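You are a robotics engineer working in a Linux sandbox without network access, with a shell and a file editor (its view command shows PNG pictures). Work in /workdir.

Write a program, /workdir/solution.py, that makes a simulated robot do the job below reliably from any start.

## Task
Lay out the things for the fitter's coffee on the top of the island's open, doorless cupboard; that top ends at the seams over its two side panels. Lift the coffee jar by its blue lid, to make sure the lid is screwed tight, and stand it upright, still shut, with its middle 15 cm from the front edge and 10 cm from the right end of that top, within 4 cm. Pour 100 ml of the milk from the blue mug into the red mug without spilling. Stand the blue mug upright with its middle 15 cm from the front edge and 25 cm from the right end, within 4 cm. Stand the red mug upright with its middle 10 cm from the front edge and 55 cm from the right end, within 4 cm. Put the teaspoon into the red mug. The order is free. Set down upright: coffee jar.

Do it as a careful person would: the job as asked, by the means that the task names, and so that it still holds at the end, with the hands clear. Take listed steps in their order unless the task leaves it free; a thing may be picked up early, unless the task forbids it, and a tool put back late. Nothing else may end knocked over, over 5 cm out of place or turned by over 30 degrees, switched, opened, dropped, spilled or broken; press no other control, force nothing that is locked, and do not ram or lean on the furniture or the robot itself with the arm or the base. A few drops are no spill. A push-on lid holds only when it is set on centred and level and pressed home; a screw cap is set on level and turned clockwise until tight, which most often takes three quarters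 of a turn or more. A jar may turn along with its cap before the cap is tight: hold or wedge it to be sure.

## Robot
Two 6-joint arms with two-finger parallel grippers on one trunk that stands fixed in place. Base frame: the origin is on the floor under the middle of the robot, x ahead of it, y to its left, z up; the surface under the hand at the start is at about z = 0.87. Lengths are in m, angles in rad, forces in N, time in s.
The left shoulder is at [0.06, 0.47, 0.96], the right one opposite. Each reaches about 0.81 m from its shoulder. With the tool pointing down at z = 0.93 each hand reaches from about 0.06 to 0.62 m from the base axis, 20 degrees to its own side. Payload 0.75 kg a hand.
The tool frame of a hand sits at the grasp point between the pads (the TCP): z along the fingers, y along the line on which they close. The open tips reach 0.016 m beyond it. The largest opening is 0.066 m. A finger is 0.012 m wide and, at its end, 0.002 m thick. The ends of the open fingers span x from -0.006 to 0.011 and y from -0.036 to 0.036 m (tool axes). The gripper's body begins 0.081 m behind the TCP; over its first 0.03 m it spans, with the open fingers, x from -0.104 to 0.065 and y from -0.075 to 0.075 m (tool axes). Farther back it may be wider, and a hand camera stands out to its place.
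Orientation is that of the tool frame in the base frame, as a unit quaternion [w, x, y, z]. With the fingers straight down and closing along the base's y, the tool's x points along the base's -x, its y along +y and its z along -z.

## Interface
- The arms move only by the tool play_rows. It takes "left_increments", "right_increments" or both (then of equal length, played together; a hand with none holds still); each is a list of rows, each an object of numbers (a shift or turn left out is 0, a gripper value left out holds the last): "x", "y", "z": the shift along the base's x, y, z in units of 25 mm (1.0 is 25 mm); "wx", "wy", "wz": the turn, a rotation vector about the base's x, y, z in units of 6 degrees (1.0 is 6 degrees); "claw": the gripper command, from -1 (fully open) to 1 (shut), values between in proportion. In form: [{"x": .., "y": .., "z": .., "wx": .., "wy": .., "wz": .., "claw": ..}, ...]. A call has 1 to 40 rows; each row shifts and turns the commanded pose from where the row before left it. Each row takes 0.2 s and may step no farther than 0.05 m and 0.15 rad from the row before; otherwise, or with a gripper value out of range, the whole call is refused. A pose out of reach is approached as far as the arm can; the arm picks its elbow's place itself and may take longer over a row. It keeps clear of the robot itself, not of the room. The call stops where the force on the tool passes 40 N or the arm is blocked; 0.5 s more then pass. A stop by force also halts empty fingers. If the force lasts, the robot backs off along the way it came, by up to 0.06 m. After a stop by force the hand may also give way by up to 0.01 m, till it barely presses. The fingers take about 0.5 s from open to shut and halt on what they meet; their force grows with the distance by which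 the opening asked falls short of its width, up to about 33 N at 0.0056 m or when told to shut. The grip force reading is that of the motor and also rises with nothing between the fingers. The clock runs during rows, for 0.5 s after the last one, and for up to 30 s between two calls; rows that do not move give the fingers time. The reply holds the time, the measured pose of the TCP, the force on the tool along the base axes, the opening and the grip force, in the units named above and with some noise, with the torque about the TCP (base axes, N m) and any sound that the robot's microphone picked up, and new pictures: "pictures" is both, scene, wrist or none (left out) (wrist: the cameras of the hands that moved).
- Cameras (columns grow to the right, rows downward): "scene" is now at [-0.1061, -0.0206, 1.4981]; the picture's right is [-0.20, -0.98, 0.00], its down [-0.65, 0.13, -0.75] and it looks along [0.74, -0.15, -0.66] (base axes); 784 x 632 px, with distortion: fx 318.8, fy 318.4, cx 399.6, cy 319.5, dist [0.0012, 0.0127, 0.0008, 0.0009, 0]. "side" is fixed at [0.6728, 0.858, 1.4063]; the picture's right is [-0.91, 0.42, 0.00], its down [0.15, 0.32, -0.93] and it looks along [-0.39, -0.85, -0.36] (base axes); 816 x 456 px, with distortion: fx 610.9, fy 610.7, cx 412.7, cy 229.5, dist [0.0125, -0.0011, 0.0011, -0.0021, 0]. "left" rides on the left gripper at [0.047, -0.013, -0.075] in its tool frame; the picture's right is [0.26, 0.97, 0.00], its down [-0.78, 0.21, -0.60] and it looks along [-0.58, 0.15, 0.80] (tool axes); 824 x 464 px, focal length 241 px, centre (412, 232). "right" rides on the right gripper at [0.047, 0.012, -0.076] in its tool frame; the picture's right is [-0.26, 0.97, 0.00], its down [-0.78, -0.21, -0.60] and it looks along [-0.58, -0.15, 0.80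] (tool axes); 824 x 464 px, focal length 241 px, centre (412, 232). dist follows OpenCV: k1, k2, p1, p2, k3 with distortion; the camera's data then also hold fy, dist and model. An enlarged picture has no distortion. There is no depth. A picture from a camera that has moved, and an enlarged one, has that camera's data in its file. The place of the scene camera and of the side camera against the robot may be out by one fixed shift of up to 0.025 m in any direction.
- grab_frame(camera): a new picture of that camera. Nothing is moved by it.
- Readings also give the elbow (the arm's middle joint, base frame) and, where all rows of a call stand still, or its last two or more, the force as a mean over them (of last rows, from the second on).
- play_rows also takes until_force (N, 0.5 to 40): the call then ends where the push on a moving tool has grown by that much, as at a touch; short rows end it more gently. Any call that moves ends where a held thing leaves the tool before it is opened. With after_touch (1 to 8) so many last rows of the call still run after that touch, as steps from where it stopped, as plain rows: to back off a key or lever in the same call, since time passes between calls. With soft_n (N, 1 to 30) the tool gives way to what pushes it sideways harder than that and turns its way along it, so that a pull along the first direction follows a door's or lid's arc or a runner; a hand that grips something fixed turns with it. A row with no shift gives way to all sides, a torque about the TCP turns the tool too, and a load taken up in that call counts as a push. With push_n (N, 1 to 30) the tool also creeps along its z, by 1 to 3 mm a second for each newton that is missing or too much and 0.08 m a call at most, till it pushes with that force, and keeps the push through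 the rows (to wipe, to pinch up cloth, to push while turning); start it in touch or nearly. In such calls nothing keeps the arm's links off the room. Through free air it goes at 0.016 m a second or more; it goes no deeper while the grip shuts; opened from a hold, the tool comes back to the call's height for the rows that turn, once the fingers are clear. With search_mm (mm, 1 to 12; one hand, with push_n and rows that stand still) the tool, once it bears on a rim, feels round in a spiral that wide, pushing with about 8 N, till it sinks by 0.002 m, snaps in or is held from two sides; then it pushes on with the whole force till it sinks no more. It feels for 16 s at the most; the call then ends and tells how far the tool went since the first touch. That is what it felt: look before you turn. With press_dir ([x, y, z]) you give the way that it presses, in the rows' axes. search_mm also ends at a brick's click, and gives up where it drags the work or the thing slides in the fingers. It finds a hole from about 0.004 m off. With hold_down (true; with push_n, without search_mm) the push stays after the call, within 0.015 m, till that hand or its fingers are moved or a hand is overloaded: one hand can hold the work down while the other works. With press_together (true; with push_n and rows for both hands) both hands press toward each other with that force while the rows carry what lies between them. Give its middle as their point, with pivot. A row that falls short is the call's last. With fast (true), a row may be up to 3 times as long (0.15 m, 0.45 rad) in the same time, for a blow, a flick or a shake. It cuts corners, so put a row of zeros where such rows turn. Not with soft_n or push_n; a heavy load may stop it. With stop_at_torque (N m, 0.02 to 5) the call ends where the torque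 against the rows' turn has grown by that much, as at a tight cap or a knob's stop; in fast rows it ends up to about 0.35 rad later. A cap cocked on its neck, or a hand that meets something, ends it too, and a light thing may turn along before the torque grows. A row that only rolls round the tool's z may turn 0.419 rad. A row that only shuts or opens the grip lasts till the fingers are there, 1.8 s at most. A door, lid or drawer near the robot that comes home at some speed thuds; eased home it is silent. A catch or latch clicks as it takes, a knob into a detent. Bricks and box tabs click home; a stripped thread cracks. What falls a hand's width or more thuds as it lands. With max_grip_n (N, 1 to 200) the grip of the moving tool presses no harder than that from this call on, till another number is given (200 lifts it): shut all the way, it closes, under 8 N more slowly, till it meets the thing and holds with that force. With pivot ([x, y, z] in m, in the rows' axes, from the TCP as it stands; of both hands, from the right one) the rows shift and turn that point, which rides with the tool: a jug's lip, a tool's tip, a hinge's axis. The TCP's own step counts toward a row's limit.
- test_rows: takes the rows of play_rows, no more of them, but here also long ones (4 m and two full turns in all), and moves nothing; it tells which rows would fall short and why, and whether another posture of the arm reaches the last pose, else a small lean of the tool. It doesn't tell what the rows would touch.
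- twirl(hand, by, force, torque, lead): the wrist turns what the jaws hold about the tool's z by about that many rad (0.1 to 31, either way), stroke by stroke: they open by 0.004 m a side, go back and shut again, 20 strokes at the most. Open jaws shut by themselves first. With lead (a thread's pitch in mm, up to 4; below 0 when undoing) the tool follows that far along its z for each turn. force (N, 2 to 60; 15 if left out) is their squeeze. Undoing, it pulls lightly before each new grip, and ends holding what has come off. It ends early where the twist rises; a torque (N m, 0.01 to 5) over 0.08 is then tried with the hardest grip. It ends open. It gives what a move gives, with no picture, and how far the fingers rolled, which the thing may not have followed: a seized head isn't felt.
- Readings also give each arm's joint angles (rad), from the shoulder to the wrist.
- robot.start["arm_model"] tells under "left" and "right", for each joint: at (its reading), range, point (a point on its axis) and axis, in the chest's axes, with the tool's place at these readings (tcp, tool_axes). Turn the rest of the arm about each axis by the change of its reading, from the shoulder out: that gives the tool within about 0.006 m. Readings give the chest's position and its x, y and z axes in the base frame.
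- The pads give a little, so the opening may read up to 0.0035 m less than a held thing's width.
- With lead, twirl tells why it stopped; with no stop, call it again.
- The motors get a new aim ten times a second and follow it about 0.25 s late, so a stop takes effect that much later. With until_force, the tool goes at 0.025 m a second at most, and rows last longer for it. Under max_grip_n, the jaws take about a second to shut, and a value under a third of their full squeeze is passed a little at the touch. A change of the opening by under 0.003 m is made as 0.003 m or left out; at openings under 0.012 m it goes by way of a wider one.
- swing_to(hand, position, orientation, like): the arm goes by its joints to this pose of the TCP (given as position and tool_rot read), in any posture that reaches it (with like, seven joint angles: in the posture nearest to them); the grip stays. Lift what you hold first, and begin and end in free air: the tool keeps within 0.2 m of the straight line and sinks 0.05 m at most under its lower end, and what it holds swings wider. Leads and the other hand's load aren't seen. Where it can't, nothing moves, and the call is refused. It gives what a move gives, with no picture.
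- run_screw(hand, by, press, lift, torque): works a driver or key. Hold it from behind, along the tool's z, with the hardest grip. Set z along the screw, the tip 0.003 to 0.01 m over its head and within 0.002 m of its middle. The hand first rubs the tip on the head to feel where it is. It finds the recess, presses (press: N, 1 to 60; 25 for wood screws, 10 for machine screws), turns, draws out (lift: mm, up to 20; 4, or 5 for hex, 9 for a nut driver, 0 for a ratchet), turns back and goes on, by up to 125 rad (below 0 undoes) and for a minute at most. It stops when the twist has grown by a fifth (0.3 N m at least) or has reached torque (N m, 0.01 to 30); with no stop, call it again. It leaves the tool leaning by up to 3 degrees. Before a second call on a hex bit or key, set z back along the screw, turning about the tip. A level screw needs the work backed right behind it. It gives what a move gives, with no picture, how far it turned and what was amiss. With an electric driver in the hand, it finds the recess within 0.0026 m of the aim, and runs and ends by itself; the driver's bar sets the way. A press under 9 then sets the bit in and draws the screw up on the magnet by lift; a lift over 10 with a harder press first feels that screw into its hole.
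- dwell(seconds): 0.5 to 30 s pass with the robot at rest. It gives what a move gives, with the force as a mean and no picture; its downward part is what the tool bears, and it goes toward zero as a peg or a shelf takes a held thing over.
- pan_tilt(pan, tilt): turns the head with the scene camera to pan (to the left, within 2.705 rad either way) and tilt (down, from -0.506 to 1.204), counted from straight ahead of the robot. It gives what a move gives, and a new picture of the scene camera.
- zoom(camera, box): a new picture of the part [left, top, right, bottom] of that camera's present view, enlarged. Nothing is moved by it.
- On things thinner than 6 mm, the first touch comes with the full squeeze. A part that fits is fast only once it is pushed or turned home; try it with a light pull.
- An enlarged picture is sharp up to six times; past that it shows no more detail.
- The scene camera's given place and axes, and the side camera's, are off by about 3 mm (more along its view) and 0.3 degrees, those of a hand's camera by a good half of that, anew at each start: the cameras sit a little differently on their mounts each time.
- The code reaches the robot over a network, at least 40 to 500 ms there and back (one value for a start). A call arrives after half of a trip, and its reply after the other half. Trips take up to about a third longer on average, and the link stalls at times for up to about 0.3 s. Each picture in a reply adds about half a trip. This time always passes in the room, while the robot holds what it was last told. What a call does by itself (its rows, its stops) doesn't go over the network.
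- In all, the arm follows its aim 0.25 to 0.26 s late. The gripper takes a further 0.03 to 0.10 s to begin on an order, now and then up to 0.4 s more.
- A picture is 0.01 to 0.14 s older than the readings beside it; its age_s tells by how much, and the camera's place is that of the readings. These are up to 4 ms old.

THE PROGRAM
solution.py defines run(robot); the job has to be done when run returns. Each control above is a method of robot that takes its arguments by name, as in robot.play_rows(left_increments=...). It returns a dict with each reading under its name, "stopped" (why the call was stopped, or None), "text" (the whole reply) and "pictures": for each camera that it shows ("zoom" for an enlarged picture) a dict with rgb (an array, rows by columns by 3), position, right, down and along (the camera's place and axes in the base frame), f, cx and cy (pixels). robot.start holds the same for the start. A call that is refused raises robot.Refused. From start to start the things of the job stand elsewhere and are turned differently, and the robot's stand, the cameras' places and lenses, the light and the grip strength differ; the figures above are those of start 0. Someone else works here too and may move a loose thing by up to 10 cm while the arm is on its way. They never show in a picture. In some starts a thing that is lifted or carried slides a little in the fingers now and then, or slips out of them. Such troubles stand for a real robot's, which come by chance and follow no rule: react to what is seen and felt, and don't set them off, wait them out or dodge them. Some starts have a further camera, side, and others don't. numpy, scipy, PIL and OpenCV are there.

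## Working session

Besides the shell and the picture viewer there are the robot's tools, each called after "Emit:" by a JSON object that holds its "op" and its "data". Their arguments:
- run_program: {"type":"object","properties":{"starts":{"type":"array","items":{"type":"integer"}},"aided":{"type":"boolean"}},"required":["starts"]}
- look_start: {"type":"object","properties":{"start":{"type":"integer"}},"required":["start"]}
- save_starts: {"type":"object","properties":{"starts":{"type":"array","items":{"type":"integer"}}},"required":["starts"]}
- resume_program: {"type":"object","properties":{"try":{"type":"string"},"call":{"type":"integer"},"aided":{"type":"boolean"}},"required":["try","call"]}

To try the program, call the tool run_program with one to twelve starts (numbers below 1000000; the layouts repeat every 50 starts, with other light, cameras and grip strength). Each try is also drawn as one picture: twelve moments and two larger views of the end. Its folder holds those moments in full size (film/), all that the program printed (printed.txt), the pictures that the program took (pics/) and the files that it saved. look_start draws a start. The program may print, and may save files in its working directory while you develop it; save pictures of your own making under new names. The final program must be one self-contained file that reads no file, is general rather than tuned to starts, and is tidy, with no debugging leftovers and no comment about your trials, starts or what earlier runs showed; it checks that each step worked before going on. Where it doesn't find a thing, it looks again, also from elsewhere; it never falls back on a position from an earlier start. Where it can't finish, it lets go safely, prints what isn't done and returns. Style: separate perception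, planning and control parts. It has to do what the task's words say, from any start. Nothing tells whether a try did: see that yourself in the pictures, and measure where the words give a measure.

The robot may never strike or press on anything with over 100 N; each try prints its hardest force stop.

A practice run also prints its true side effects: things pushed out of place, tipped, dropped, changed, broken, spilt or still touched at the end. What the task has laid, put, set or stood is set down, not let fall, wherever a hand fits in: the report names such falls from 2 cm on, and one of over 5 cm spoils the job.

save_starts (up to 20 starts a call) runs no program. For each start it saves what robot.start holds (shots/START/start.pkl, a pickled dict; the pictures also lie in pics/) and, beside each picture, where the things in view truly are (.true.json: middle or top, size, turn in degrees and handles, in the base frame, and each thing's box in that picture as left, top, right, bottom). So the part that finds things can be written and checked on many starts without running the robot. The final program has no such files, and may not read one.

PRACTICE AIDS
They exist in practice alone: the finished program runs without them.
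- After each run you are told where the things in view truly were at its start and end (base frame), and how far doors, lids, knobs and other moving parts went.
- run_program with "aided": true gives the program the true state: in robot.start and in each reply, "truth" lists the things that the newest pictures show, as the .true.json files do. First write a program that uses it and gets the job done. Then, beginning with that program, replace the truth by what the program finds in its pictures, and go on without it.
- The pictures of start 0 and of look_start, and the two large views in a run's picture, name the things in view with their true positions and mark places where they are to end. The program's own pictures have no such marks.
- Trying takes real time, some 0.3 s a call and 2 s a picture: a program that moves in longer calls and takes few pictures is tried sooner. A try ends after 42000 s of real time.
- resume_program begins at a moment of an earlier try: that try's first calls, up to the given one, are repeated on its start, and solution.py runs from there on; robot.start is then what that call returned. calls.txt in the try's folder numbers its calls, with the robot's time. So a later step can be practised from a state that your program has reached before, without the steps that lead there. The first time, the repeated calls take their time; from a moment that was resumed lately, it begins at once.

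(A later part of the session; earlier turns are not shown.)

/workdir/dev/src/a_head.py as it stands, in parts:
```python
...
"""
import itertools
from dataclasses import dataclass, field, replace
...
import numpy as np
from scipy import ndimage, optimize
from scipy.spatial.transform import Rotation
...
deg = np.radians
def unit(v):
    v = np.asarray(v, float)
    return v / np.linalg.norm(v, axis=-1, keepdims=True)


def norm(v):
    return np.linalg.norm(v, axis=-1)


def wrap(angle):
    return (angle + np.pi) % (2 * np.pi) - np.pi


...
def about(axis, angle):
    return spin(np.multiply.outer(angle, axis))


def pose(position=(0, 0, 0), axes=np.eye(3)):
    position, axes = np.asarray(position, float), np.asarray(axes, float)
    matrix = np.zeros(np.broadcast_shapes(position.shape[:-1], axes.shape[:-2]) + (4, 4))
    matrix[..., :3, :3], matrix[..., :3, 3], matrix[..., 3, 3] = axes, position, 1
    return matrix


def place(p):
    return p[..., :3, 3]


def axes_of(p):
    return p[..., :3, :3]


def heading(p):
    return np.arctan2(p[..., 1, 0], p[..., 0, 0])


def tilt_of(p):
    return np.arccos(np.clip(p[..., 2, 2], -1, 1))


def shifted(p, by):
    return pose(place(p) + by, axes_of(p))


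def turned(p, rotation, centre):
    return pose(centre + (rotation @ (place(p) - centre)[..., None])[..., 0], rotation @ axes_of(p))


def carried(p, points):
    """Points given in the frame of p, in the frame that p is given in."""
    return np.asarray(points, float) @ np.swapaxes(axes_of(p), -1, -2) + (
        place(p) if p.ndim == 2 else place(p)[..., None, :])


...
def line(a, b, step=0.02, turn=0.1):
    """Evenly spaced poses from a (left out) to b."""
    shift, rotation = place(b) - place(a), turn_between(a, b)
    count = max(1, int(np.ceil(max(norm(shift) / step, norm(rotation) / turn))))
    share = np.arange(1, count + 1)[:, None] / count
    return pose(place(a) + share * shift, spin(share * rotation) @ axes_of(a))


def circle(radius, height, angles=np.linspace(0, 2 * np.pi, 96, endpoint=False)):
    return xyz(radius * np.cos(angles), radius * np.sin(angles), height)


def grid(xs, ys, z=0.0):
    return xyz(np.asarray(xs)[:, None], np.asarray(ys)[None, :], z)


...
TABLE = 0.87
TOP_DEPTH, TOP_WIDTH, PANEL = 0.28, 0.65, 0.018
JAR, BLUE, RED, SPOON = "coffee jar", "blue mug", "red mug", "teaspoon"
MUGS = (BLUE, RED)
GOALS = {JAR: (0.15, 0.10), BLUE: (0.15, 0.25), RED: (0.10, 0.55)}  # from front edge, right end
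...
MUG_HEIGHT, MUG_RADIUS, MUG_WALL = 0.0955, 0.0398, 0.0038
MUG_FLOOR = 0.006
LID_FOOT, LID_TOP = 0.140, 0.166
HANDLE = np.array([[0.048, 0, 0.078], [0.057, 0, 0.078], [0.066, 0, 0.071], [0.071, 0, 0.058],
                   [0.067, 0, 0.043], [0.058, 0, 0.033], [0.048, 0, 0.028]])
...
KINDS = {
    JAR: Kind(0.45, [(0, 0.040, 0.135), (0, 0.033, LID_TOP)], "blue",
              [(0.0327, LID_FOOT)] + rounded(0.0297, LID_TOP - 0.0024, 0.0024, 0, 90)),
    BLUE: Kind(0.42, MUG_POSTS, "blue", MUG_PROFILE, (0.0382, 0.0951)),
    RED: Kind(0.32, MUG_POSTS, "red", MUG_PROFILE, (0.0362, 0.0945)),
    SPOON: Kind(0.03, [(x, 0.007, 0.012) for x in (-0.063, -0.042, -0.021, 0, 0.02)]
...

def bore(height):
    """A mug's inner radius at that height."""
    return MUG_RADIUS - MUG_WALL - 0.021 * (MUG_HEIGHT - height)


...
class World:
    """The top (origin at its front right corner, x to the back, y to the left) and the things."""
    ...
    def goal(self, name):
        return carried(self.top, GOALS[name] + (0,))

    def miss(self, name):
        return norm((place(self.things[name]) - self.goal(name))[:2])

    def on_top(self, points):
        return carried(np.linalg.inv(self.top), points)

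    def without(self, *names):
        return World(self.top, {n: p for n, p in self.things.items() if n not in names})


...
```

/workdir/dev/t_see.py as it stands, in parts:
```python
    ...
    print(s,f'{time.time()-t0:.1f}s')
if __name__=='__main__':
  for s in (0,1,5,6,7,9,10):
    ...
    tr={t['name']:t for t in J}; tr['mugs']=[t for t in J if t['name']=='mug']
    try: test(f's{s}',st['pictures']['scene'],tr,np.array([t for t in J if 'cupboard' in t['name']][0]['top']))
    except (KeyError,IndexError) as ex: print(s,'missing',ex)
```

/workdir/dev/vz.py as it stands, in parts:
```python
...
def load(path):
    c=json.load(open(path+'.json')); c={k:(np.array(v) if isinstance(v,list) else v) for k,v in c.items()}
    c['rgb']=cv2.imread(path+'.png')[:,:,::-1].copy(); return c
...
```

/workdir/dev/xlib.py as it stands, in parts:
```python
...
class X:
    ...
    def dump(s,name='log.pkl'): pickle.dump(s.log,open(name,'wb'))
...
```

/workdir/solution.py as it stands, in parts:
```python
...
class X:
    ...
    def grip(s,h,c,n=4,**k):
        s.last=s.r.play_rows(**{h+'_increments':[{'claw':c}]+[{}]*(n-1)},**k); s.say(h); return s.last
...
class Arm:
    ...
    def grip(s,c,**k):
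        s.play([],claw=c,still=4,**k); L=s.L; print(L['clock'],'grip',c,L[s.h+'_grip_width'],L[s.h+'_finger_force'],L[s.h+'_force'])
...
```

```bash
cd /workdir
cat > dev/src/c_plan.py <<'E'
# ======================================================================================
# Planning
# ======================================================================================

UPPER_ARM, FOREARM, HAND = np.array([0.06, 0, 0.3]), 0.3, 0.2
TOOL_AT_REST = np.array([[0, 0, 1], [0, 1, 0], [-1, 0, 0.0]])
DOWN = np.diag([-1.0, 1, -1])
FINGERTIP = np.array([0.0032, 0, 0.016])
# Joints: turn, shoulder, elbow, roll, pitch, twist. The least pitch keeps the wrist bent.
JOINT_LOW = np.array([-2.0, -1.7, 0.0, -2.6, 0.28, -2.98])
JOINT_HIGH = np.array([2.0, 1.2, 2.95, 2.6, 2.15, 2.98])
OPENING = {JAR: 0.066, BLUE: 0.033, RED: 0.033, SPOON: 0.033}
LIFT = 0.02


@dataclass(frozen=True)
class Margins:
    stretch: float  # the farthest that the wrist may be from the shoulder
    gap: float      # the least room round the hand and what it holds
    joint: float


ROOMY, TIGHT = Margins(0.580, 0.014, 0.08), Margins(0.594, 0.006, 0.0)


class Limb:
    """An arm's kinematics, and how its readings differ from what the scene camera sees."""

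    def __init__(self, side):
        self.side = side
        self.shoulder = np.array([0.06, 0.47 if side == "left" else -0.47, 0.96])
        self.rest = pose(self.shoulder * (1, 1.08, 1) + (0.21, 0, 0.20), DOWN)
        self.offset, self.slant, self.sighted = np.zeros(3), np.eye(3), False

    def as_read(self, true):
        return pose(place(true) + self.offset, self.slant @ axes_of(true))

    def as_true(self, read):
        return pose(place(read) - self.offset, self.slant.T @ axes_of(read))

    def learn(self, read, true):
        self.offset, self.slant, self.sighted = place(read) - place(true), axes_of(read) @ axes_of(true).T, True

    def distance(self, points):
        return norm((points + self.offset - self.shoulder)[..., :2])

    def forward(self, q):
        """The elbow's place and the tool's pose, as read."""
        q = np.moveaxis(q, -1, 0)
        upper = about(Z, q[0]) @ about(Y, q[1])
        fore = upper @ about(Y, q[2] - np.pi / 2)
        hand = fore @ about(X, q[3]) @ about(Y, q[4]) @ about(X, q[5])
        elbow = self.shoulder + upper @ UPPER_ARM
        return elbow, pose(elbow + FOREARM * fore[..., 0] + HAND * hand[..., 0], hand @ TOOL_AT_REST)

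    def inverse(self, read):
        """The joint angles, and the wrist's distance from the shoulder."""
        wrist = place(read) - HAND * read[..., :3, 2] - self.shoulder
        upper, crank, stretch = norm(UPPER_ARM), np.arctan2(UPPER_ARM[0], UPPER_ARM[2]), norm(wrist)
        bend = np.arccos(np.clip((stretch ** 2 - upper ** 2 - FOREARM ** 2) / (2 * upper * FOREARM), -1, 1))
        turn = np.arctan2(wrist[..., 1], wrist[..., 0])
        shoulder = (np.arctan2(norm(wrist[..., :2]), wrist[..., 2]) - crank
                    - np.arctan2(FOREARM * np.sin(bend), upper + FOREARM * np.cos(bend)))
        fore = about(Z, turn) @ about(Y, shoulder + bend + crank - np.pi / 2)
        m = np.swapaxes(fore, -1, -2) @ axes_of(read) @ TOOL_AT_REST.T
        return np.stack([turn, shoulder, bend + crank, np.arctan2(m[..., 1, 0], -m[..., 2, 0]),
                         np.arccos(np.clip(m[..., 0, 0], -1, 1)),
                         np.arctan2(m[..., 0, 1], m[..., 0, 2])], -1), stretch

    def joints(self, tools):
        return self.inverse(self.as_read(tools))[0]

    def strain(self, tools, margins):
        """0 for an easy pose, more near the arm's limits, infinite beyond them."""
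        q, stretch = self.inverse(self.as_read(tools))
        room = np.minimum(q - JOINT_LOW, JOINT_HIGH - q).min(-1)
        cost = np.maximum(stretch - 0.555, 0) / 0.03 + np.maximum(0.25 - room, 0) / 0.25
        return np.where((stretch <= margins.stretch) & (room >= margins.joint), cost, np.inf)

    def leaned_into_reach(self, tool):
        outward = place(tool) - self.shoulder
        leaned = turned(tool, about(unit(np.cross(outward, Z)), deg(np.arange(0, 46, 2.0))), place(tool))
        return leaned[np.argmin(10 * np.minimum(self.strain(leaned, ROOMY), 9) + 2.0 * np.arange(len(leaned)))]

    def joint_path(self, start, end):
        first, last = self.joints(start), self.joints(end)
        count = int(max(abs(last - first).max() / 0.1, norm(place(end) - place(start)) / 0.02)) + 1
        return self.as_true(self.forward(np.linspace(first, last, count + 1)[1:])[1])


# ---- Room ----------------------------------------------------------------------------
# Whatever moves is a set of balls (x, y, z, radius), whatever stands a set of posts.

def balls(points, radius):
    points = np.reshape(points, (-1, 3))
    return np.c_[points, np.full(len(points), radius)]


def finger_balls(opening):
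    return np.array([[x, side * (opening / 2 + out), z, radius] for side in (-1, 1) for x, out, z, radius in (
        (0.003, 0.001, 0.010, 0.006), (0, 0.008, -0.015, 0.016), (0, 0.012, -0.04, 0.021), (0, 0.012, -0.065, 0.024))])


def thing_balls(name):
    if name == SPOON:
        return np.array([[x, 0, 0.007, radius] for x, radius, _ in KINDS[SPOON].posts])
    around = deg(np.arange(0, 360, 22.5))
    rings = [circle(0.036, h, around) for h in (0.004, 0.05, 0.091)] + [circle(0.018, 0.004, around[::2])]
    return np.vstack([balls(rings[:3], 0.004), balls(rings[3], 0.004)] + [balls(HANDLE, 0.007)] * (name in MUGS))


HAND_BALLS = np.vstack([balls(grid((-0.092, -0.045, 0.005, 0.053), (-0.063, -0.02, 0.02, 0.063), -0.093), 0.012),
                        balls(grid((-0.084, 0.045), (-0.03, 0.03), -0.135), 0.02),
                        [[0.047, 0, -0.08, 0.026], [0, 0, -0.15, 0.055], [0, 0, -HAND, 0.055]]])


def placed_balls(poses, local):
    centres = carried(poses, local[:, :3])
    return np.concatenate([centres, np.broadcast_to(local[:, 3:], centres.shape[:-1] + (1,))], -1)


def gap_to_things(spheres, things):
    gap = np.full(spheres.shape[:-2], 1.0)
    for name, p in things.items():
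        for x, radius, height in KINDS[name].posts:
            beside = norm(spheres[..., :2] - carried(p, x * X)[:2]) - radius
            above = spheres[..., 2] - TABLE - height
            outside = np.hypot(np.maximum(beside, 0), np.maximum(above, 0))
            gap = np.minimum(gap, (outside + np.minimum(np.maximum(beside, above), 0) - spheres[..., 3]).min(-1))
    return gap


def gap_to_clutter(spheres, world):
    """The fitter's tools lie behind the top and on the worktop to its left."""
    x, y, z = np.moveaxis(world.on_top(spheres[..., :3]), -1, 0)
    behind = np.maximum(TOP_DEPTH + 0.035 - x, z - 0.06)
    to_the_left = np.maximum(np.maximum(0.2 - x, TOP_WIDTH + 0.09 - y), z - 0.09)
    return (np.minimum(behind, to_the_left) - spheres[..., 3]).min(-1)


@dataclass
class Hand:
    """A hand that holds the named thing, is about to take it or has just let go of it, or is free."""
    limb: Limb
    name: str = None
    grip: np.ndarray = None  # the tool's pose in the thing's frame
    holding: bool = False

    def thing_at(self, tools):
        return tools @ np.linalg.inv(self.grip)

    def parts(self, tools):
        """The balls of the arm and the hand's body, and those of the fingers and their load."""
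        elbow = self.limb.forward(self.limb.joints(tools))[0] - self.limb.offset
        wrist = place(tools) - HAND * tools[..., :3, 2]
        forearm = np.stack([wrist + share * (elbow - wrist) for share in (0.2, 0.4, 0.6, 0.8)], -2)
        forearm = np.concatenate([forearm, np.full(forearm.shape[:-1] + (1,), 0.045)], -1)
        opening = 0.01 if self.holding and self.name != JAR else OPENING.get(self.name, 0.066)
        front = [placed_balls(tools, finger_balls(opening))]
        if self.holding:
            front.append(placed_balls(self.thing_at(tools), thing_balls(self.name)))
        return np.concatenate([placed_balls(tools, HAND_BALLS), forearm], -2), np.concatenate(front, -2)

    def gap(self, tools, world):
        body, front = self.parts(tools)
        others = world.without(self.name).things
        return np.min([gap_to_things(body, others if self.holding else world.things),
                       gap_to_things(front, others), (body[..., 2] - body[..., 3] - TABLE).min(-1),
                       gap_to_clutter(body, world), gap_to_clutter(front, world)], 0)

    def can_follow(self, path, world, margins):
        """Whether the path is in reach and clear; it may keep the narrow gap that it starts with."""
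        if not np.isfinite(self.limb.strain(path[1:], margins)).all():
            return False
        if abs(np.diff(self.limb.joints(path), axis=0)).max() > 0.6:
            return False
        gaps = self.gap(path, world)
        return gaps.min() >= min(margins.gap, gaps[0] - 0.001)

    def sweeps(self, path):
        return np.concatenate(self.parts(path), -2).reshape(-1, 4)


def travel_paths(limb, start, end):
    """Ways between two poses: straight by the joints, then over ever greater heights."""
    for rise, drop in sorted(itertools.product((0, 0.05, 0.1, 0.14), repeat=2), key=sum):
        high_start, high_end = (limb.leaned_into_reach(shifted(p, by * Z)) if by else p
                                for p, by in ((start, rise), (end, drop)))
        yield np.concatenate([start[None], line(start, high_start), limb.joint_path(high_start, high_end),
                              line(high_end, end)])


def plan_travel(hand, start, end, world, margins):
    for path in travel_paths(hand.limb, start, end):
        if hand.holding:
            things = hand.thing_at(path)
            ends = things[[0, -1]]
            if hand.name in MUGS and tilt_of(things).max() > max(deg(30), tilt_of(ends).max() + deg(3)):
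                continue
            lowest = carried(things, thing_balls(hand.name)[:, :3])[..., 2].min(1)
            if lowest.min() < lowest[[0, -1]].min() - 0.005:
                continue
        if hand.can_follow(path, world, margins):
            return path
    return None


# ---- Grips ---------------------------------------------------------------------------

def tool_with_tips_at(point, closing, lean):
    """The tool closing along that level direction, leaned about it from straight down."""
    along = about(closing, lean) @ -Z
    axes = np.c_[np.cross(closing, along), closing, along]
    return pose(point - axes @ FINGERTIP, axes)


def grips_of(name, for_pouring=False):
    """Tool poses in the thing's frame, and what each costs."""
    grips = []
    if name == JAR:
        for azimuth, lean in itertools.product(range(0, 360, 15), (9, 20, 32)):
            tips = (LID_FOOT + 0.006) * Z + 0.003 * np.sin(deg(lean)) * about(Z, deg(azimuth)) @ X
            grips.append((tool_with_tips_at(tips, about(Z, deg(azimuth)) @ Y, -deg(lean)), (lean / 25) ** 2))
    elif name == SPOON:
        for side, lean in itertools.product((1, -1), range(-45, 46, 15)):
            grips.append((tool_with_tips_at(np.array([-0.05, 0, 0.001]), side * Y, deg(lean)),
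                          (lean / 30) ** 2 + (side < 0)))
    else:
        # The fingers pinch the wall, well away from the handle; so is the lip across from them.
        azimuths = range(60, 121, 15) if for_pouring else range(60, 181, 15)
        leans = (0, -10, 10) if for_pouring else (0, -10, 10, -20, 20, -28, 28, -35, 35)
        for azimuth, sense, side, lean in itertools.product(azimuths, (1, -1), (1, -1), leans):
            outward = about(Z, deg(sense * azimuth)) @ X
            depth = 0.026 - 0.00022 * abs(lean)
            along = about(side * outward, deg(lean)) @ -Z
            tips = (MUG_RADIUS - MUG_WALL / 2 - 0.0004) * outward + MUG_HEIGHT * Z + depth * along * (0.7, 0.7, 1)
            grips.append((tool_with_tips_at(tips, side * outward, deg(lean)),
                          abs(lean) / 12 + 0.3 * (azimuth > 120) + 0.3 * (azimuth < 75)))
    return np.array([g for g, _ in grips]), np.array([c for _, c in grips])


def backed_off(name, tools, by=None):
    """Where the fingers are just clear of the thing."""
    if name == JAR:
        return shifted(tools, (by or 0.035) * Z)
    return shifted(tools, -(by or 0.04) * tools[..., :3, 2])


def hover_pose(hand, tool):
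    """Where the hand's camera has a good view of the thing."""
    return hand.limb.leaned_into_reach(backed_off(hand.name, tool, 0.09 if hand.name == SPOON else 0.07))


def stop_cost(hand, tools, world, margins):
    """What it costs to take or leave a thing with the tool at these poses."""
    stages = (tools, backed_off(hand.name, tools), shifted(tools, LIFT * Z))
    cost = np.max([hand.limb.strain(stage, margins) for stage in stages], 0)
    able = np.isfinite(cost)
    if able.any():
        gap = np.min([replace(hand, holding=False).gap(stage[able], world) for stage in stages[:2]], 0)
        cost[able] += np.where(gap < margins.gap, np.inf, np.maximum(0.035 - gap, 0) / 0.02)
    return cost


def picks(limbs, name, world, for_pouring=False):
    """The ways to take a thing, cheapest first."""
    grips, costs = grips_of(name, for_pouring)
    found = []
    for limb in limbs:
        total = costs + stop_cost(Hand(limb, name), world.things[name] @ grips, world, ROOMY)
        found += [(c, Hand(limb, name, g, True)) for c, g in zip(total, grips) if np.isfinite(c)]
    return sorted(found, key=lambda pick: pick[0])


def plan_approach(hand, world, margins):
    """From rest to the hovering pose, if the way on to the thing is clear too."""
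    tool = world.things[hand.name] @ hand.grip
    hover = hover_pose(hand, tool)
    if not replace(hand, holding=False).can_follow(line(hover, backed_off(hand.name, tool), 0.01), world, TIGHT):
        return None
    return plan_travel(Hand(hand.limb), hand.limb.as_true(hand.limb.rest), hover, world, margins)


# ---- Errands: what a hand is to do with the thing that it has taken ---------------------
# options(hand, start, world, margins) gives ways to end with their costs; path(...) the way to one.

@dataclass
class Put:
    """Set the thing down at one of these poses."""
    ends: np.ndarray
    costs: np.ndarray
    for_pouring = False

    def options(self, hand, start, world, margins):
        near = hand.limb.distance(place(self.ends)) < 0.72
        ends, costs = self.ends[near], self.costs[near]
        costs = costs + hand.limb.strain(backed_off(hand.name, ends @ hand.grip), margins)
        costs += 0.25 * abs(hand.limb.joints(ends @ hand.grip)[:, 5] - hand.limb.joints(start)[5])
        best = np.argsort(costs)[:150]
        best = best[np.isfinite(costs[best])]
        if not len(best):
            return []
        return zip(costs[best] + stop_cost(hand, ends[best] @ hand.grip, world.without(hand.name), margins), ends[best])

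    @staticmethod
    def path(hand, start, end, world, margins):
        """Low over the top and round the other things, or down from a height."""
        thing, last = hand.thing_at(start), shifted(end, LIFT * Z)
        if place(thing)[2] > TABLE + 0.05:
            return plan_travel(hand, start, last @ hand.grip, world, margins)
        change = hand.limb.joints(last @ hand.grip) - hand.limb.joints(start)
        turn = change[0] - change[5] + wrap(heading(end) - heading(thing) - change[0] + change[5])
        vias = carried(world.top, grid(np.arange(0.02, 0.26, 0.045), np.arange(0.05, 0.64, 0.07), LIFT).reshape(-1, 3))
        detours = norm(vias - place(thing)) + norm(vias - place(last))
        routes = [(place(thing) + place(last)) / 2] + list(vias[np.argsort(detours)[:24]])
        for via, raised in itertools.product(routes, (0, 0.016)):
            corners = np.array([place(thing), via * (1, 1, 0) + place(last) * Z, place(last)]) + raised * Z
            reached = np.r_[0, np.cumsum(norm(np.diff(corners, axis=0)) + 1e-6)]
            share = np.linspace(0, 1, int(max(reached[-1] / 0.014, abs(turn) / 0.11)) + 3)
            points = np.transpose([np.interp(share * reached[-1], reached, c) for c in corners.T])
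            things = np.concatenate([pose(points, about(Z, heading(thing) + share * turn)), last[None]])
            path = np.concatenate([start[None], things @ hand.grip])
            if hand.can_follow(path, world, margins):
                return path
        return None

    @staticmethod
    def finish(hand, end, world):
        return (end @ hand.grip)[None]


def pour_poses(hand, red, direction, tilts):
    """Tool poses that tip the held mug that way, its lip just past the middle of the red one."""
    inset, toward = 0.046, about(Z, direction) @ X
    across = -unit(hand.grip[:3, 1] * np.sign(hand.grip[:3, 1] @ (place(hand.grip) * (1, 1, 0))) * (1, 1, 0))
    axes = about(np.cross(Z, toward), tilts) @ about(Z, direction - np.arctan2(across[1], across[0]))
    lips = (place(red) + (inset - MUG_RADIUS) * toward
            + np.multiply.outer(MUG_HEIGHT + 0.012 + inset / np.tan(tilts), Z))
    return pose(lips - axes @ (MUG_RADIUS * across + MUG_HEIGHT * Z), axes) @ hand.grip


@dataclass
class Pour:
    """Tip the held mug over the red one; an end is the direction of the tipping."""
    ready_tilt: float
    for_pouring = True

    def options(self, hand, start, world, margins):
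        for direction in deg(np.arange(20, 111, 10.0)):
            tools = self.finish(hand, direction, world)
            if replace(hand, holding=True).can_follow(tools, world.without(RED), margins):
                cost = hand.limb.strain(tools, margins).max() + abs(direction - deg(70)) / deg(25)
                yield cost + 0.25 * abs(hand.limb.joints(tools[0])[5] - hand.limb.joints(start)[5]), direction

    def waiting_pose(self, hand, direction, world):
        return shifted(pour_poses(hand, world.things[RED], direction, self.ready_tilt), 0.015 * Z)

    def path(self, hand, start, direction, world, margins):
        return plan_travel(hand, start, self.waiting_pose(hand, direction, world), world, margins)

    def finish(self, hand, direction, world):
        return pour_poses(hand, world.things[RED], direction, np.linspace(self.ready_tilt, deg(82), 12))


def dip_pose(red, azimuth, slope, height):
    """The spoon, bowl down, with its tip that high over the mug's floor and its handle toward that azimuth."""
    axes = about(Z, azimuth + np.pi) @ about(Y, slope)
    tip = place(red) + (MUG_FLOOR + height) * Z - (0.062 / np.tan(slope)) * about(Z, azimuth) @ X * (height < 0.05)
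    return pose(tip - axes @ (0.07, 0, 0.008), axes)


@dataclass
class Dip:
    """Stand the held spoon in the red mug; an end is an azimuth of its handle and its slope."""
    for_pouring = False

    def options(self, hand, start, world, margins):
        red = world.things[RED]
        ends = list(itertools.product(deg(np.arange(0, 360, 15.0)), deg([70, 80])))
        tools = np.array([[dip_pose(red, *end, h) @ hand.grip for h in (0.115, 0.002)] for end in ends])
        costs = hand.limb.strain(tools, margins).max(1)
        costs += 0.25 * abs(hand.limb.joints(tools[:, 0]) - hand.limb.joints(start))[:, 3:].sum(1)
        gaps = replace(hand, holding=False).gap(tools[:, 1], world.without(SPOON))
        return zip(np.where(gaps > margins.gap - 0.004, costs + np.maximum(0.03 - gaps, 0) / 0.02, np.inf), ends)

    @staticmethod
    def path(hand, start, end, world, margins):
        return plan_travel(hand, start, dip_pose(world.things[RED], *end, 0.115) @ hand.grip, world, margins)

    @staticmethod
    def finish(hand, end, world):
        return line(*(dip_pose(world.things[RED], *end, h) @ hand.grip for h in (0.115, 0.002)), step=0.008)


@dataclass
class Plan:
    hand: Hand
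    errand: object
    end: object
    carry: np.ndarray
    approach: np.ndarray = None


def plan_errand(starts, errand, world, margins):
    """The cheapest clear way to do the errand; starts are costs, hands and the tool's poses."""
    options = [(cost + more, hand, start, end) for cost, hand, start in starts
               for more, end in errand.options(hand, start, world, margins) if np.isfinite(more)]
    failures = {}
    for _, hand, start, end in sorted(options, key=lambda option: option[0]):
        if failures.get(id(hand), 0) >= (4 if len(starts) > 1 else 40) or sum(failures.values()) >= 40:
            continue
        path = errand.path(hand, start, end, world, margins)
        if path is not None:
            return Plan(hand, errand, end, path)
        failures[id(hand)] = failures.get(id(hand), 0) + 1
    return None


def plan_take(limbs, name, errand, world):
    """Take a thing and do the errand with it."""
    if isinstance(errand, Put):
        limbs = [limb for limb in limbs if np.any(limb.distance(place(errand.ends)) < 0.70)]
    starts = [(cost, hand, shifted(world.things[name], LIFT * Z) @ hand.grip)
              for cost, hand in picks(limbs, name, world, errand.for_pouring)[:36]]
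    for _ in range(4):
        plan = plan_errand(starts, errand, world, ROOMY)
        if plan is None:
            break
        plan.approach = plan_approach(plan.hand, world, ROOMY)
        if plan.approach is not None:
            return plan
        starts = [start for start in starts if start[1] is not plan.hand]
    return None


def room_needed(plan, world):
    """The balls that a plan sweeps."""
    hand = plan.hand
    grasp = world.things[hand.name] @ hand.grip
    swept = np.vstack([replace(hand, holding=False).sweeps(np.array([plan.approach[-1], grasp])),
                       hand.sweeps(plan.carry), hand.sweeps(plan.errand.finish(hand, plan.end, world))])
    return swept[swept[:, 2] - swept[:, 3] < TABLE + LID_TOP]


# ---- Where to put things ---------------------------------------------------------------

def put_among(name, ends, costs, world, keep_clear=None):
    """A Put with those ends at which the thing stands on the top, clear of the others."""
    spheres = placed_balls(ends, thing_balls(name))
    gap = np.minimum(gap_to_things(spheres, world.without(name).things), gap_to_clutter(spheres, world))
    for x, radius, height in KINDS[name].posts:
        feet = carried(ends, [x * X])[:, 0]
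        if keep_clear is not None:
            low = keep_clear[keep_clear[:, 2] - keep_clear[:, 3] < TABLE + height + ROOMY.gap]
            low = np.unique(np.round(low[:, [0, 1, 3]] / 0.005), axis=0) * 0.005
            for size in np.unique(low[:, 2]):
                distance = spatial.cKDTree(low[low[:, 2] == size, :2]).query(feet[:, :2])[0]
                gap = np.minimum(gap, distance - size - radius - 0.006)
        if name == SPOON or x == 0:
            edge = np.minimum(world.on_top(feet), (TOP_DEPTH, TOP_WIDTH, 1) - world.on_top(feet))[:, :2].min(1)
            gap = np.minimum(gap, edge - radius + 0.004)
    free = gap > ROOMY.gap + 0.002
    return Put(ends[free], (costs + np.maximum(0.035 - gap, 0) / 0.02)[free])


def put_at_goal(name, world):
    around = deg(np.arange(0, 360, 45.0))
    offsets = np.vstack([np.zeros(3), circle(0.006, 0, around), circle(0.012, 0, around)])
    yaws = deg(np.arange(0, 360, 15.0))
    ends = pose((world.goal(name) + offsets)[:, None], about(Z, yaws)) @ pose(-middle_of(name))
    # The red mug's handle is least in the way when it points left and a little to the front.
    costs = norm(offsets)[:, None] / 0.005 + (name == RED) * 0.5 * (1 - np.cos(yaws - deg(120)))
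    return put_among(name, ends.reshape(-1, 4, 4), costs.ravel(), world)


def put_anywhere(name, world, near, next_limb=None, within=np.inf, keep_clear=None):
    """Any free spot: one close by, clear of the goals and in easy reach of the limb that takes it next."""
    spots = carried(world.top, grid(np.arange(0.055, 0.23, 0.017), np.arange(0.05, 0.61, 0.02)).reshape(-1, 3))
    costs = norm((spots - near)[:, :2]) / 0.15
    for other in GOALS:
        if other != name:
            costs += 1.5 * (norm(spots - world.goal(other)) < 0.10)
    if next_limb:
        distance = next_limb.distance(spots)
        costs += np.minimum(np.maximum(distance - 0.51, 0) / 0.025, 5)
        spots, costs = spots[distance < within], costs[distance < within]
    yaws = deg(np.arange(0, 360, 20.0))
    return put_among(name, pose(spots[:, None], about(Z, yaws)).reshape(-1, 4, 4), np.repeat(costs, len(yaws)),
                     world, keep_clear)


def plan_step(limbs, name, errand_in, taker, world, fixed=()):
    """The next move toward an errand: the errand itself, bringing the thing into reach or making room."""
    def direct(w):
        return plan_take(limbs if errand_in(w).for_pouring is False else [taker], name, errand_in(w), w)

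    def nearer(w):
        at = place(w.things[name])
        return plan_take(limbs, name, put_anywhere(name, w, at, taker, min(0.62, taker.distance(at) - 0.02)), w)

    plan = direct(world)
    if plan:
        return plan
    others = [other for other in (SPOON, BLUE, RED, JAR) if other in world.without(name, *fixed).things]
    for move in (direct, nearer) if direct(world.without(*others)) else (nearer,):
        plan = move is nearer and nearer(world)
        if plan:
            return plan
        for count in range(1, len(others) + 1):
            for blockers in itertools.combinations(others, count):
                wanted = move(world.without(*blockers))
                plan = wanted and plan_making_room(limbs, blockers, room_needed(wanted, world), world)
                if plan:
                    return plan
    return None


def plan_making_room(limbs, blockers, room, world):
    for name in blockers:
        if gap_to_things(room, {name: world.things[name]}) < ROOMY.gap + 0.002:
            at = place(world.things[name])
            nearest = min(limbs, key=lambda limb: limb.distance(at))
            plan = plan_take(limbs, name, put_anywhere(name, world, at, nearest, keep_clear=room), world)
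            if plan:
                return plan
    return None


E
python3 - <<'E'
s=open('/workdir/dev/src/a_head.py').read()
s=s.replace("from scipy import ndimage, optimize","from scipy import ndimage, optimize, spatial")
s=s.replace('''def bore(height):''','''def middle_of(name):
    """A thing's middle in its own frame; a mug's is drawn a little toward its handle."""
    return 0.0095 * X * (name in MUGS)


def bore(height):''')
s=s.replace("return norm((place(self.things[name]) - self.goal(name))[:2])","return norm((carried(self.things[name], middle_of(name)) - self.goal(name))[:2])")
open('/workdir/dev/src/a_head.py','w').write(s)
E
cat > dev/t_plan.py <<'E'
import sys,pickle,json,time,glob
for f in ('a_head','b_see','c_plan'): exec(open(f'dev/src/{f}.py').read())
np.set_printoptions(precision=3,suppress=True,linewidth=200)
def mx(t):
    y=np.radians(t['yaw']); return np.array(t['centre'])-0.019*np.array([np.cos(y),np.sin(y),0])
def P(p,yaw): return pose((p[0],p[1],TABLE),about(Z,deg(yaw)))
def world_of(s):
    J=[]
    for f in glob.glob(f'shots/{s}/pics/*.true.json'):
        j=json.load(open(f)); J+=j if isinstance(j,list) else j['things']
    tr={t['name']:t for t in J}; mugs=sorted({tuple(t['centre']):t for t in J if t['name']=='mug'}.values(),key=lambda t:-mx(t)[1])
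    top=np.array([t for t in J if 'cupboard' in t['name']][0]['top'])
    return World(pose(top-[0.142,0.326,0]),{JAR:P(tr[JAR]['centre'],0),BLUE:P(mx(mugs[0]),mugs[0]['yaw']),RED:P(mx(mugs[1]),mugs[1]['yaw']),SPOON:P(tr[SPOON]['centre'],tr[SPOON]['yaw'])})
def lean(h): return int(round(np.degrees(np.arccos(-h.grip[2,2]))))
def simulate(w,verbose=False):
    L,R=Limb('left'),Limb('right'); limbs=[L,R]; log=[]; tmax=0
    steps=[(JAR,lambda w:put_at_goal(JAR,w),R,()),(RED,lambda w:put_at_goal(RED,w),L,()),(BLUE,lambda w:Pour(deg(40)),L,(RED,)),(SPOON,lambda w:Dip(),L,(RED,)),(BLUE,lambda w:put_at_goal(BLUE,w),R,())]
    done=set()
    for rnd in range(2):
      for k,(name,errand,taker,fixed) in enumerate(steps):
        for attempt in range(7):
            if k in done or (k in(0,1,4) and w.miss(name)<0.02): break
            t=time.time(); p=plan_step(limbs,name,errand,taker,w,fixed); tmax=max(tmax,time.time()-t)
            if p is None: log.append(f'FAIL{k}'); break
            n=p.hand.name; tag=f"{p.hand.limb.side[0].upper()}{n[0] if n!=SPOON else 's'}{lean(p.hand) or ''}"
            if isinstance(p.errand,Put): w.things[n]=p.end; log.append(tag+('*' if n in GOALS and w.miss(n)<0.02 else ''))
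            elif isinstance(p.errand,Dip): del w.things[SPOON]; done.add(k); log.append(tag+f'dip{np.degrees(p.end[1]):.0f}')
            else:
                done.add(k); t=time.time(); dip=SPOON in w.things and plan_take(limbs,SPOON,Dip(),w.without(BLUE)); start=p.carry[-1]
                q=plan_errand([(0,p.hand,start)],put_anywhere(BLUE,w,place(start),R,keep_clear=room_needed(dip,w) if dip else None),w,ROOMY); tmax=max(tmax,time.time()-t)
                log.append(tag+f'pour{np.degrees(p.end):.0f}'+('' if q else 'FAILput'))
                if q: w.things[BLUE]=q.end
    return ' '.join(log)+f' | {tmax:.1f}s'
if __name__=='__main__':
    for s in map(int,sys.argv[1:]):
        w=world_of(s); print(s,place(w.top)[:2],simulate(w),flush=True)
E
(python3 dev/t_plan.py 0 1 2 3 4 5 6 7 8 9 > /tmp/a.txt 2>&1 &  python3 dev/t_plan.py 10 11 12 13 14 15 16 17 18 19 > /tmp/b.txt 2>&1; wait); cat /tmp/a.txt /tmp/b.txt
```

```text
0 [ 0.258 -0.451] Rc9* Rr28* Lbpour70 Rs30 FAIL3 Lb20 Rb* FAIL3 | 0.3s
1 [ 0.208 -0.401] Rc9* Lr10* Lbpour70 Rs15dip80 Lb Rb* | 0.4s
2 [ 0.258 -0.401] Rc9* Lb Lr10* Lbpour70 Rsdip80 FAIL4 FAIL4 | 4.9s
3 [ 0.308 -0.351] Rc20* Lr10* Lb10pour70 Ls15dip80 Lb20 Rb* | 0.3s
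4 [ 0.258 -0.351] Rc9* Lr Lb Lr* Lbpour70 Lb Rs15 Lsdip80 Lb10 Rb* | 16.0s
5 [ 0.258 -0.401] Rc9* Lb Lr* Lbpour70 Rsdip80 Lb10 Rb* | 0.7s
6 [ 0.208 -0.451] Rc9* Lb Lr10* Lbpour70 Rs15dip80 Lb Rb* | 0.5s
7 [ 0.308 -0.401] Rc32* Lr35* Lb10pour70 Rsdip80 Lr Lb10 Rb10* Lr* | 2.3s
8 [ 0.258 -0.351] Rc32* Lb Lr10* Lbpour70 Rs15 Lb Rs Lsdip70 Lb10 Rb* | 0.8s
9 [ 0.208 -0.451] Rc9* Rr Lr* Lbpour70 Ls15dip80 Lb Rb* | 0.5s
10 [ 0.258 -0.451] Rc9* Rr Lb10 Lr* Lbpour70 Rsdip80 Lb20 Rb* | 1.0s
11 [ 0.258 -0.401] Rc9* Lr20* Lbpour70 Ls15dip80 Lb10 Rb* | 0.4s
12 [ 0.258 -0.401] Rc9* Lr10* Lbpour70 Lb Rc9 Rsdip80 Lb Rb* Rc9* | 0.7s
13 [ 0.208 -0.451] Rc9* Lb Lr* Lbpour70 Lb Rs30 FAIL3 Lb10 Rb* FAIL3 | 0.6s
14 [ 0.258 -0.351] Rc20* Lb Lr* Lbpour70 Ls15dip80 Lb10 Rb* | 0.8s
15 [ 0.258 -0.351] Rc9* Lr20* Lbpour70 Ls15dip80 Lb10 Rb* | 0.4s
16 [ 0.258 -0.451] Rc9* Lb Rr28* Lb10pour70 Rsdip80 Lb20 Rb* | 0.9s
17 [ 0.308 -0.401] Rc20* Lr28* Lb10pour70 Rsdip80 Lb20 Rb* | 0.3s
18 [ 0.308 -0.351] Rc32* Lb Lr* Lbpour70 Lsdip80 Lb Lb Rb10* | 0.7s
19 [ 0.258 -0.451] Rc9* Lb Lr20* Lbpour70 Rs15dip80 Lb20 Rb* | 0.9s
```

```bash
cd /workdir; cat > dev/t.py <<'E'
exec(open('dev/t_plan.py').read().split("if __name__")[0])
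for s in (0,13):
    w=world_of(s); L,R=Limb('left'),Limb('right'); w.things[RED]=pose(w.goal(RED),about(Z,2.0)); w=w.without(JAR,BLUE)
    print(s,place(w.things[SPOON]),np.degrees(heading(w.things[SPOON])),place(w.things[RED]),R.distance(place(w.things[RED])))
    for c,h in picks([L,R],SPOON,w):
        st=shifted(w.things[SPOON],LIFT*Z)@h.grip; o=sorted([(round(a,2),np.degrees(e).round().tolist()) for a,e in Dip().options(h,st,w,ROOMY) if np.isfinite(a)])
        print(h.limb.side,round(c,2),h.grip[:3,2],h.grip[0,0].round(1),h.limb.joints(st)[3:],len(o),o[:2],[Dip.path(h,st,deg(e),w,ROOMY) is not None for a,e in o[:4]])
E
python3 dev/t.py
```

```text
0 [ 0.305 -0.058  0.87 ] -88.0 [0.358 0.099 0.87 ] 0.6423122293713548
right 0.25 [-0.259  0.    -0.966] -1.0 [0.168 1.012 2.486] 0 [] []
right 1.23 [-0.5    0.    -0.866] -0.9 [0.482 0.708 2.183] 0 [] []
right 1.83 [-0.259  0.    -0.966] 1.0 [ 0.165  1.027 -0.645] 0 [] []
right 2.54 [-0.5    0.    -0.866] 0.9 [ 0.47   0.72  -0.938] 0 [] []
13 [ 0.266 -0.232  0.87 ] 135.0 [0.308 0.099 0.87 ] 0.6206971886516001
right 0.0 [ 0.  0. -1.] -1.0 [ 0.     1.033 -1.648] 11 [(np.float64(1.15), [30.0, 70.0]), (np.float64(1.17), [15.0, 80.0])] [True, True, True, True]
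right 0.25 [ 0.259  0.    -0.966] -1.0 [ 0.285  1.101 -1.961] 6 [(np.float64(0.69), [30.0, 80.0]), (np.float64(1.0), [45.0, 80.0])] [True, True, True, True]
right 0.25 [-0.259  0.    -0.966] -1.0 [-0.301  1.052 -1.314] 0 [] []
right 1.0 [ 0.5    0.    -0.866] -0.9 [ 0.511  1.229 -2.21 ] 3 [(np.float64(1.01), [45.0, 80.0]), (np.float64(1.94), [90.0, 80.0])] [True, True, True]
right 1.0 [ 0.  0. -1.] 1.0 [0.    1.034 1.474] 10 [(np.float64(0.99), [30.0, 80.0]), (np.float64(1.04), [30.0, 70.0])] [True, True, True, True]
right 1.23 [-0.5    0.    -0.866] -0.9 [-0.558  1.148 -1.022] 0 [] []
right 1.25 [-0.259  0.    -0.966] 1.0 [-0.302  1.052  1.807] 0 [] []
right 1.25 [ 0.259  0.    -0.966] 1.0 [0.284 1.101 1.162] 6 [(np.float64(0.56), [30.0, 80.0]), (np.float64(0.87), [45.0, 80.0])] [True, True, True, True]
right 2.0 [ 0.5    0.    -0.866] 0.9 [0.507 1.228 0.916] 4 [(np.float64(0.92), [60.0, 80.0]), (np.float64(0.96), [75.0, 80.0])] [True, True, True, True]
right 2.54 [-0.5    0.    -0.866] 0.9 [-0.561  1.149  2.101] 0 [] []
```

```bash
cd /workdir; python3 - <<'E'
s=open('dev/src/c_plan.py').read()
a=s.index('def put_anywhere(')
s=s[:a]+'''def put_anywhere(name, world, near, taker, within=np.inf, keep_clear=None):
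    """Any free spot: one close by, clear of the goals and in easy reach of the limb that takes it next."""
    spots = carried(world.top, grid(np.arange(0.055, 0.23, 0.017), np.arange(0.05, 0.61, 0.02)).reshape(-1, 3))
    spots = spots[taker.distance(spots) < within]
    costs = norm((spots - near)[:, :2]) / 0.15 + np.maximum(taker.distance(spots) - 0.51, 0) / 0.025
    for other in GOALS:
        costs += 1.5 * (other != name) * (norm(spots - world.goal(other)) < 0.10)
    ends = pose(spots[:, None], about(Z, deg(np.arange(0, 360, 20.0))))
    # The spoon is easiest to take and to hang with its bowl away from the shoulder.
    outward = (ends[..., :2, 0] * unit((spots - taker.shoulder)[:, None, :2])).sum(-1)
    costs = costs[:, None] + (name == SPOON) * 2 * (1 - outward)
    return put_among(name, ends.reshape(-1, 4, 4), costs.ravel(), world, keep_clear)


def plan_step(limbs, name, errand_in, world, fixed=()):
    """The errand if it can be done now, else the first of a few moves after which it can."""
    def direct(w):
        return plan_take(limbs, name, errand_in(w), w)

    def hand_over(w, taker):
        return plan_take(limbs, name, put_anywhere(name, w, place(w.things[name]), taker, within=0.62), w)

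    def helpful_moves(w):
        others = sorted(w.without(name, *fixed).things, key=lambda n: n in GOALS and w.miss(n) < 0.03)
        takers = sorted(limbs, key=lambda limb: limb.distance(w.goal(name if name in GOALS and not fixed else RED)))
        moves = [direct] + [lambda v, taker=taker: hand_over(v, taker) for taker in takers[:1 + (name == SPOON)]]
        for count in range(len(others) + 1):
            for move, blockers in itertools.product(moves, itertools.combinations(others, count)):
                wanted = (blockers or move is not direct) and move(w.without(*blockers))
                if wanted:
                    yield plan_making_room(limbs, blockers, room_needed(wanted, w), w) if blockers else wanted

    plan, tried, queue = direct(world), 0, [(None, world)]
    while plan is None and queue and tried < 30:
        first, before = queue.pop(0)
        for move in itertools.islice(filter(None, helpful_moves(before)), 3):
            after = World(before.top, {**before.things, move.hand.name: move.end})
            if direct(after):
                return first or move
            queue.append((first or move, after))
            tried += 1
    return plan


def plan_making_room(limbs, blockers, room, world):
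    for name in blockers:
        if gap_to_things(room, {name: world.things[name]}) < ROOMY.gap + 0.002:
            at = place(world.things[name])
            nearest = min(limbs, key=lambda limb: limb.distance(at))
            plan = plan_take(limbs, name, put_anywhere(name, world, at, nearest, keep_clear=room), world)
            if plan:
                return plan
    return None


'''
s=s.replace("""    tip = place(red) + (MUG_FLOOR + height) * Z - (0.062 / np.tan(slope)) * about(Z, azimuth) @ X * (height < 0.05)
""","""    aside = min(0.02, 0.05 / np.tan(slope)) * (1 if height < 0.05 else 0.4)
    tip = place(red) + (MUG_FLOOR + height) * Z - aside * about(Z, azimuth) @ X
""")
s=s.replace("deg([70, 80])))","deg([60, 67, 74, 81])))")
s=s.replace("        costs = hand.limb.strain(tools, margins).max(1)\n","        costs = hand.limb.strain(tools, margins).max(1) + abs(np.array(ends)[:, 1] - deg(74)) / deg(15)\n")
s=s.replace('''    if isinstance(errand, Put):
        limbs = [limb for limb in limbs if np.any(limb.distance(place(errand.ends)) < 0.70)]
    starts = [(cost, hand, shifted(world.things[name], LIFT * Z) @ hand.grip)
              for cost, hand in picks(limbs, name, world, errand.for_pouring)[:36]]
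''','''    starts = [(cost, hand, shifted(world.things[name], LIFT * Z) @ hand.grip)
              for limb in limbs if errand.suits(limb, world)
              for cost, hand in picks(limb, name, world, isinstance(errand, Pour))[:30]]
''')
s=s.replace('''def picks(limbs, name, world, for_pouring=False):''','''def picks(limb, name, world, for_pouring):''')
s=s.replace('''    found = []
    for limb in limbs:
        total = costs + stop_cost(Hand(limb, name), world.things[name] @ grips, world, ROOMY)
        found += [(c, Hand(limb, name, g, True)) for c, g in zip(total, grips) if np.isfinite(c)]
    return sorted(found, key=lambda pick: pick[0])
''','''    costs = costs + stop_cost(Hand(limb, name), world.things[name] @ grips, world, ROOMY)
    return [(costs[i], Hand(limb, name, grips[i], True)) for i in np.argsort(costs) if np.isfinite(costs[i])]
''')
s=s.replace('def grips_of(name, for_pouring=False):','@functools.lru_cache(None)\ndef grips_of(name, for_pouring):')
s=s.replace('''    costs: np.ndarray
    for_pouring = False
''','''    costs: np.ndarray

    def suits(self, limb, world):
        return np.any(limb.distance(place(self.ends)) < 0.70)
''')
s=s.replace('''    ready_tilt: float
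    for_pouring = True
''','''    ready_tilt: float

    @staticmethod
    def suits(limb, world):
        return limb.side == "left"
''')
s=s.replace('''    for_pouring = False

    def options(self, hand, start, world, margins):
        red =''','''
    @staticmethod
    def suits(limb, world):
        return limb.distance(place(world.things[RED])) < 0.78

    def options(self, hand, start, world, margins):
        red =''')
open('dev/src/c_plan.py','w').write(s)
s=open('dev/src/a_head.py').read(); s=s.replace("import itertools","import functools\nimport itertools"); open('dev/src/a_head.py','w').write(s)
t=open('dev/t_plan.py').read()
t=t.replace("plan_step(limbs,name,errand,taker,w,fixed)","plan_step(limbs,name,errand,w,fixed)")
t=t.replace("""    for s in map(int,sys.argv[1:]):
        w=world_of(s);""","""    for s in map(int,sys.argv[1:]):
        w=world_of(s%20); rng=np.random.default_rng(s)
        if s>=20:
            for n in w.things:
                for k in range(200):
                    p=pose(place(w.things[n])+np.r_[rng.uniform(-0.07,0.07,2),0],about(Z,rng.uniform(0,7)))
                    if len(put_among(n,p[None],np.zeros(1),w).ends): w.things[n]=p; break
        pickle.dump(w.__dict__,open(f'/tmp/w{s}.pkl','wb'));""")
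open('dev/t_plan.py','w').write(t)
E
(python3 dev/t_plan.py $(seq 0 2 59) > /tmp/a.txt 2>&1 &  python3 dev/t_plan.py $(seq 1 2 59) > /tmp/b.txt 2>&1; wait); sort -n /tmp/a.txt /tmp/b.txt | cut -d']' -f1,2 | sed 's/\[.*\]//'
```

```text
0  Rc9* Rr28* Lbpour70 Rs15 Rsdip74 Rr28 Lb Rb* Rr28* | 4.9s
1  Rc9* Lr10* Lbpour70 Rsdip74 Rb35* | 0.3s
2  Rc9* Lb Lr10* Lbpour70 Rsdip74 Lb20 Rb* | 1.4s
3  Rc20* Lr10* Lb10pour70 Ls15dip74 Lb28 Rb* | 0.4s
4  Rc9* Lb Lr* Lbpour70 Lb Rs15 Rsdip81 Lb10 Rb* | 5.7s
5  Rc9* Lb Lr* Lbpour70 Rsdip74 Lb10 Rb* | 1.5s
6  Rc9* Lb Lr10* Lbpour70 Rsdip74 Rb28* | 1.5s
7  Rc32* Lr35* Lb10pour70 Rsdip81 Lb20 Rb* | 0.4s
8  Rc32* Lb Lr10* Lbpour70 Rsdip81 Lb Rb* | 1.2s
9  Rc9* Lr20* Lbpour70 Ls15dip74 Rb28* | 0.3s
10  Rc9* Lb Lr35* Lbpour70 Rsdip74 Lb20 Rb* | 1.0s
11  Rc9* Lr20* Lbpour70 Ls15dip74 Lb Rb* | 0.5s
12  Rc9* Lr10* Lbpour70 Rs15 Rs15dip81 Rb* | 0.3s
13  Rc9* Lb Lr* Lbpour70 Rs30 Rc9 Rs15dip81 Rb* Rc9* | 2.9s
14  Rc20* Lb Lr* Lbpour70 Ls15dip74 Lb10 Rb* | 1.3s
15  Rc9* Lr20* Lbpour70 Ls15dip74 Rb35* | 0.3s
16  Rc9* Lb Rr28* Lb10pour70 Rsdip74 Lb20 Rb* | 0.8s
17  Rc20* Lr28* Lb10pour70 Rsdip74 Lb28 Rb* | 0.4s
18  Rc32* Lb Lr* Lbpour70 Lsdip74 Lb20 Rb10* | 1.3s
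19  Rc9* Lb Lr20* Lbpour70 Rsdip74 Lb20 Rb* | 1.4s
20  Rc9* Rr Lr20* Lbpour70 Ls30dip74 Lb20 Rb* | 0.5s
21  Rc9* Lr* Lbpour70 Rsdip74 Rb20* | 0.3s
22  Rc9* Lr10* Lb10pour70 Rc9 Rs15dip81 Rb* Rc9* | 0.7s
23  Rc20* Lb Lr10* Lbpour70 Lb Rs15 Rs15 Ls15dip74 Lb Rb20* | 10.4s
24  Rc9* Lr10 Lb Lr* Lbpour70 Rsdip81 Lb10 Rb* | 5.9s
25  Rc9* Lr* Lbpour70 Rc9 Rs15 Rs15dip81 Rb* Rc9* | 1.8s
26  Rc9* Rr10 Lb Lr* Lbpour70 Rs15dip74 Rb20* | 7.2s
27  Rc9* Lr35* Lb10pour70 Ls30dip74 Lb28 Rb* | 0.5s
28  Rc9* Lr20* Lbpour70 Rsdip81 Lb Rb* | 0.5s
29  Rc9* Lr* Lbpour70 Rs15dip74 Rb28* | 0.3s
30  Rc9* Rr Lb Lr* Lbpour70 Rs30dip81 Lr Lb10 Rb* Lr* | 5.1s
31  Rc9* Lb Lr10* Lbpour70 Ls15dip74 Lb10 Rb* | 1.4s
32  Rc9* Lr10* Lbpour70 Rsdip81 Lb Rb* | 0.5s
33  Rc9* Lb Lr* Lbpour70 Rs30 Rc9 Rs15dip81 Rb* Rc9* | 2.7s
34  Rc20* Lr20 Lb Lr* Lbpour70 Ls15dip74 Lb Rb* | 6.4s
35  Rc9* Lb Lr28* Lbpour70 Ls30dip74 Rb28* | 1.5s
36  Rc9* Lb Rr28* Lbpour70 Rsdip74 Rr28 Lb10 Rb* Rr28* | 6.1s
37  Rc20* Lb Lr20* Lb10pour80 FAIL3 Rb10* Rb Rs15 Rsdip81 Rb* | 188.4s
38  Rc20* Lb Lr10* Lbpour70 Rs30 Lb Lsdip74 Lb20 Rb* | 1.7s
39  Rc9* Lb Lr10* Lbpour70 Rsdip74 Rr28 Lb Rb* Rr35* | 5.3s
40  Rc9* Lb Rr10 Lr20* Lbpour70 Rs15dip74 Rr35 Lb Rb* Lr28* | 5.2s
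41  Rc9* Lb Lr28* Lbpour70 Lb Rs15 Rsdip74 Lb Rb* | 3.0s
42  Rc9* Lb Lr* Lbpour70 Rsdip74 Lb10 Rb* | 1.7s
43  Rc9* Lb Lr* Lbpour70 Lb Rs15 Rs15 Lsdip74 Lb Rb20* | 4.3s
44  Rc9* Lb Lr* Lbpour70 Lb Rc9 Rsdip81 Lb10 Rb* Rc9* | 2.6s
45  Rc9* Lb Lr10* Lbpour70 Rsdip81 Lb Rb* | 1.6s
46  Rc9* Lb Lr* Lbpour70 Rs15dip74 Rb28* | 1.7s
47  Rc32* Lr20* Lbpour70 Rsdip81 Lb20 Rb* | 0.4s
48  Rc32* Lr20* Lbpour70 Rsdip81 Lb10 Rb* | 0.5s
49  Rc9* Lr35* Lbpour70 Rs15dip74 Rb20* | 0.3s
50  Rc9* Rr Lb Lr* Lbpour70 Rc9 Rs15dip74 Rb* Rc9* | 3.4s
51  Rc9* Lb Lr20* Lbpour70 Ls15dip74 Rb35* | 1.4s
52  Rc9* Lb Lr28* Lbpour70 Rs15dip81 Lb10 Rb* | 1.4s
53  Rc9* Lb Lr* Lbpour70 Rs15dip74 Rb35* | 1.5s
54  Rc20* Lr* Lbpour70 Lsdip74 Rb35* | 0.3s
55  Rc20* Lb Lr* Lbpour70 Rc9 Rsdip81 Rb* Rc9* | 1.3s
56  Rc9* Rr10 Lr* Lb20 Lbpour70 Rsdip74 Rr28 Lb Rr Rb* Rr Lr* | 13.5s
57  Rc20* Lb Lr28* Lbpour70 FAIL3 Rb20* Rs15 Lsdip74 | 13.6s
58  Rc32* Lb Lr20* Lb10pour70 Ls15dip74 Lb28 Rb* | 5.6s
59  Rc9* Rb20 Lr28* FAIL2 Rb Rs15 Rsdip74 Rb* Rb Lb10pour70 Rb* | 41.4s
```

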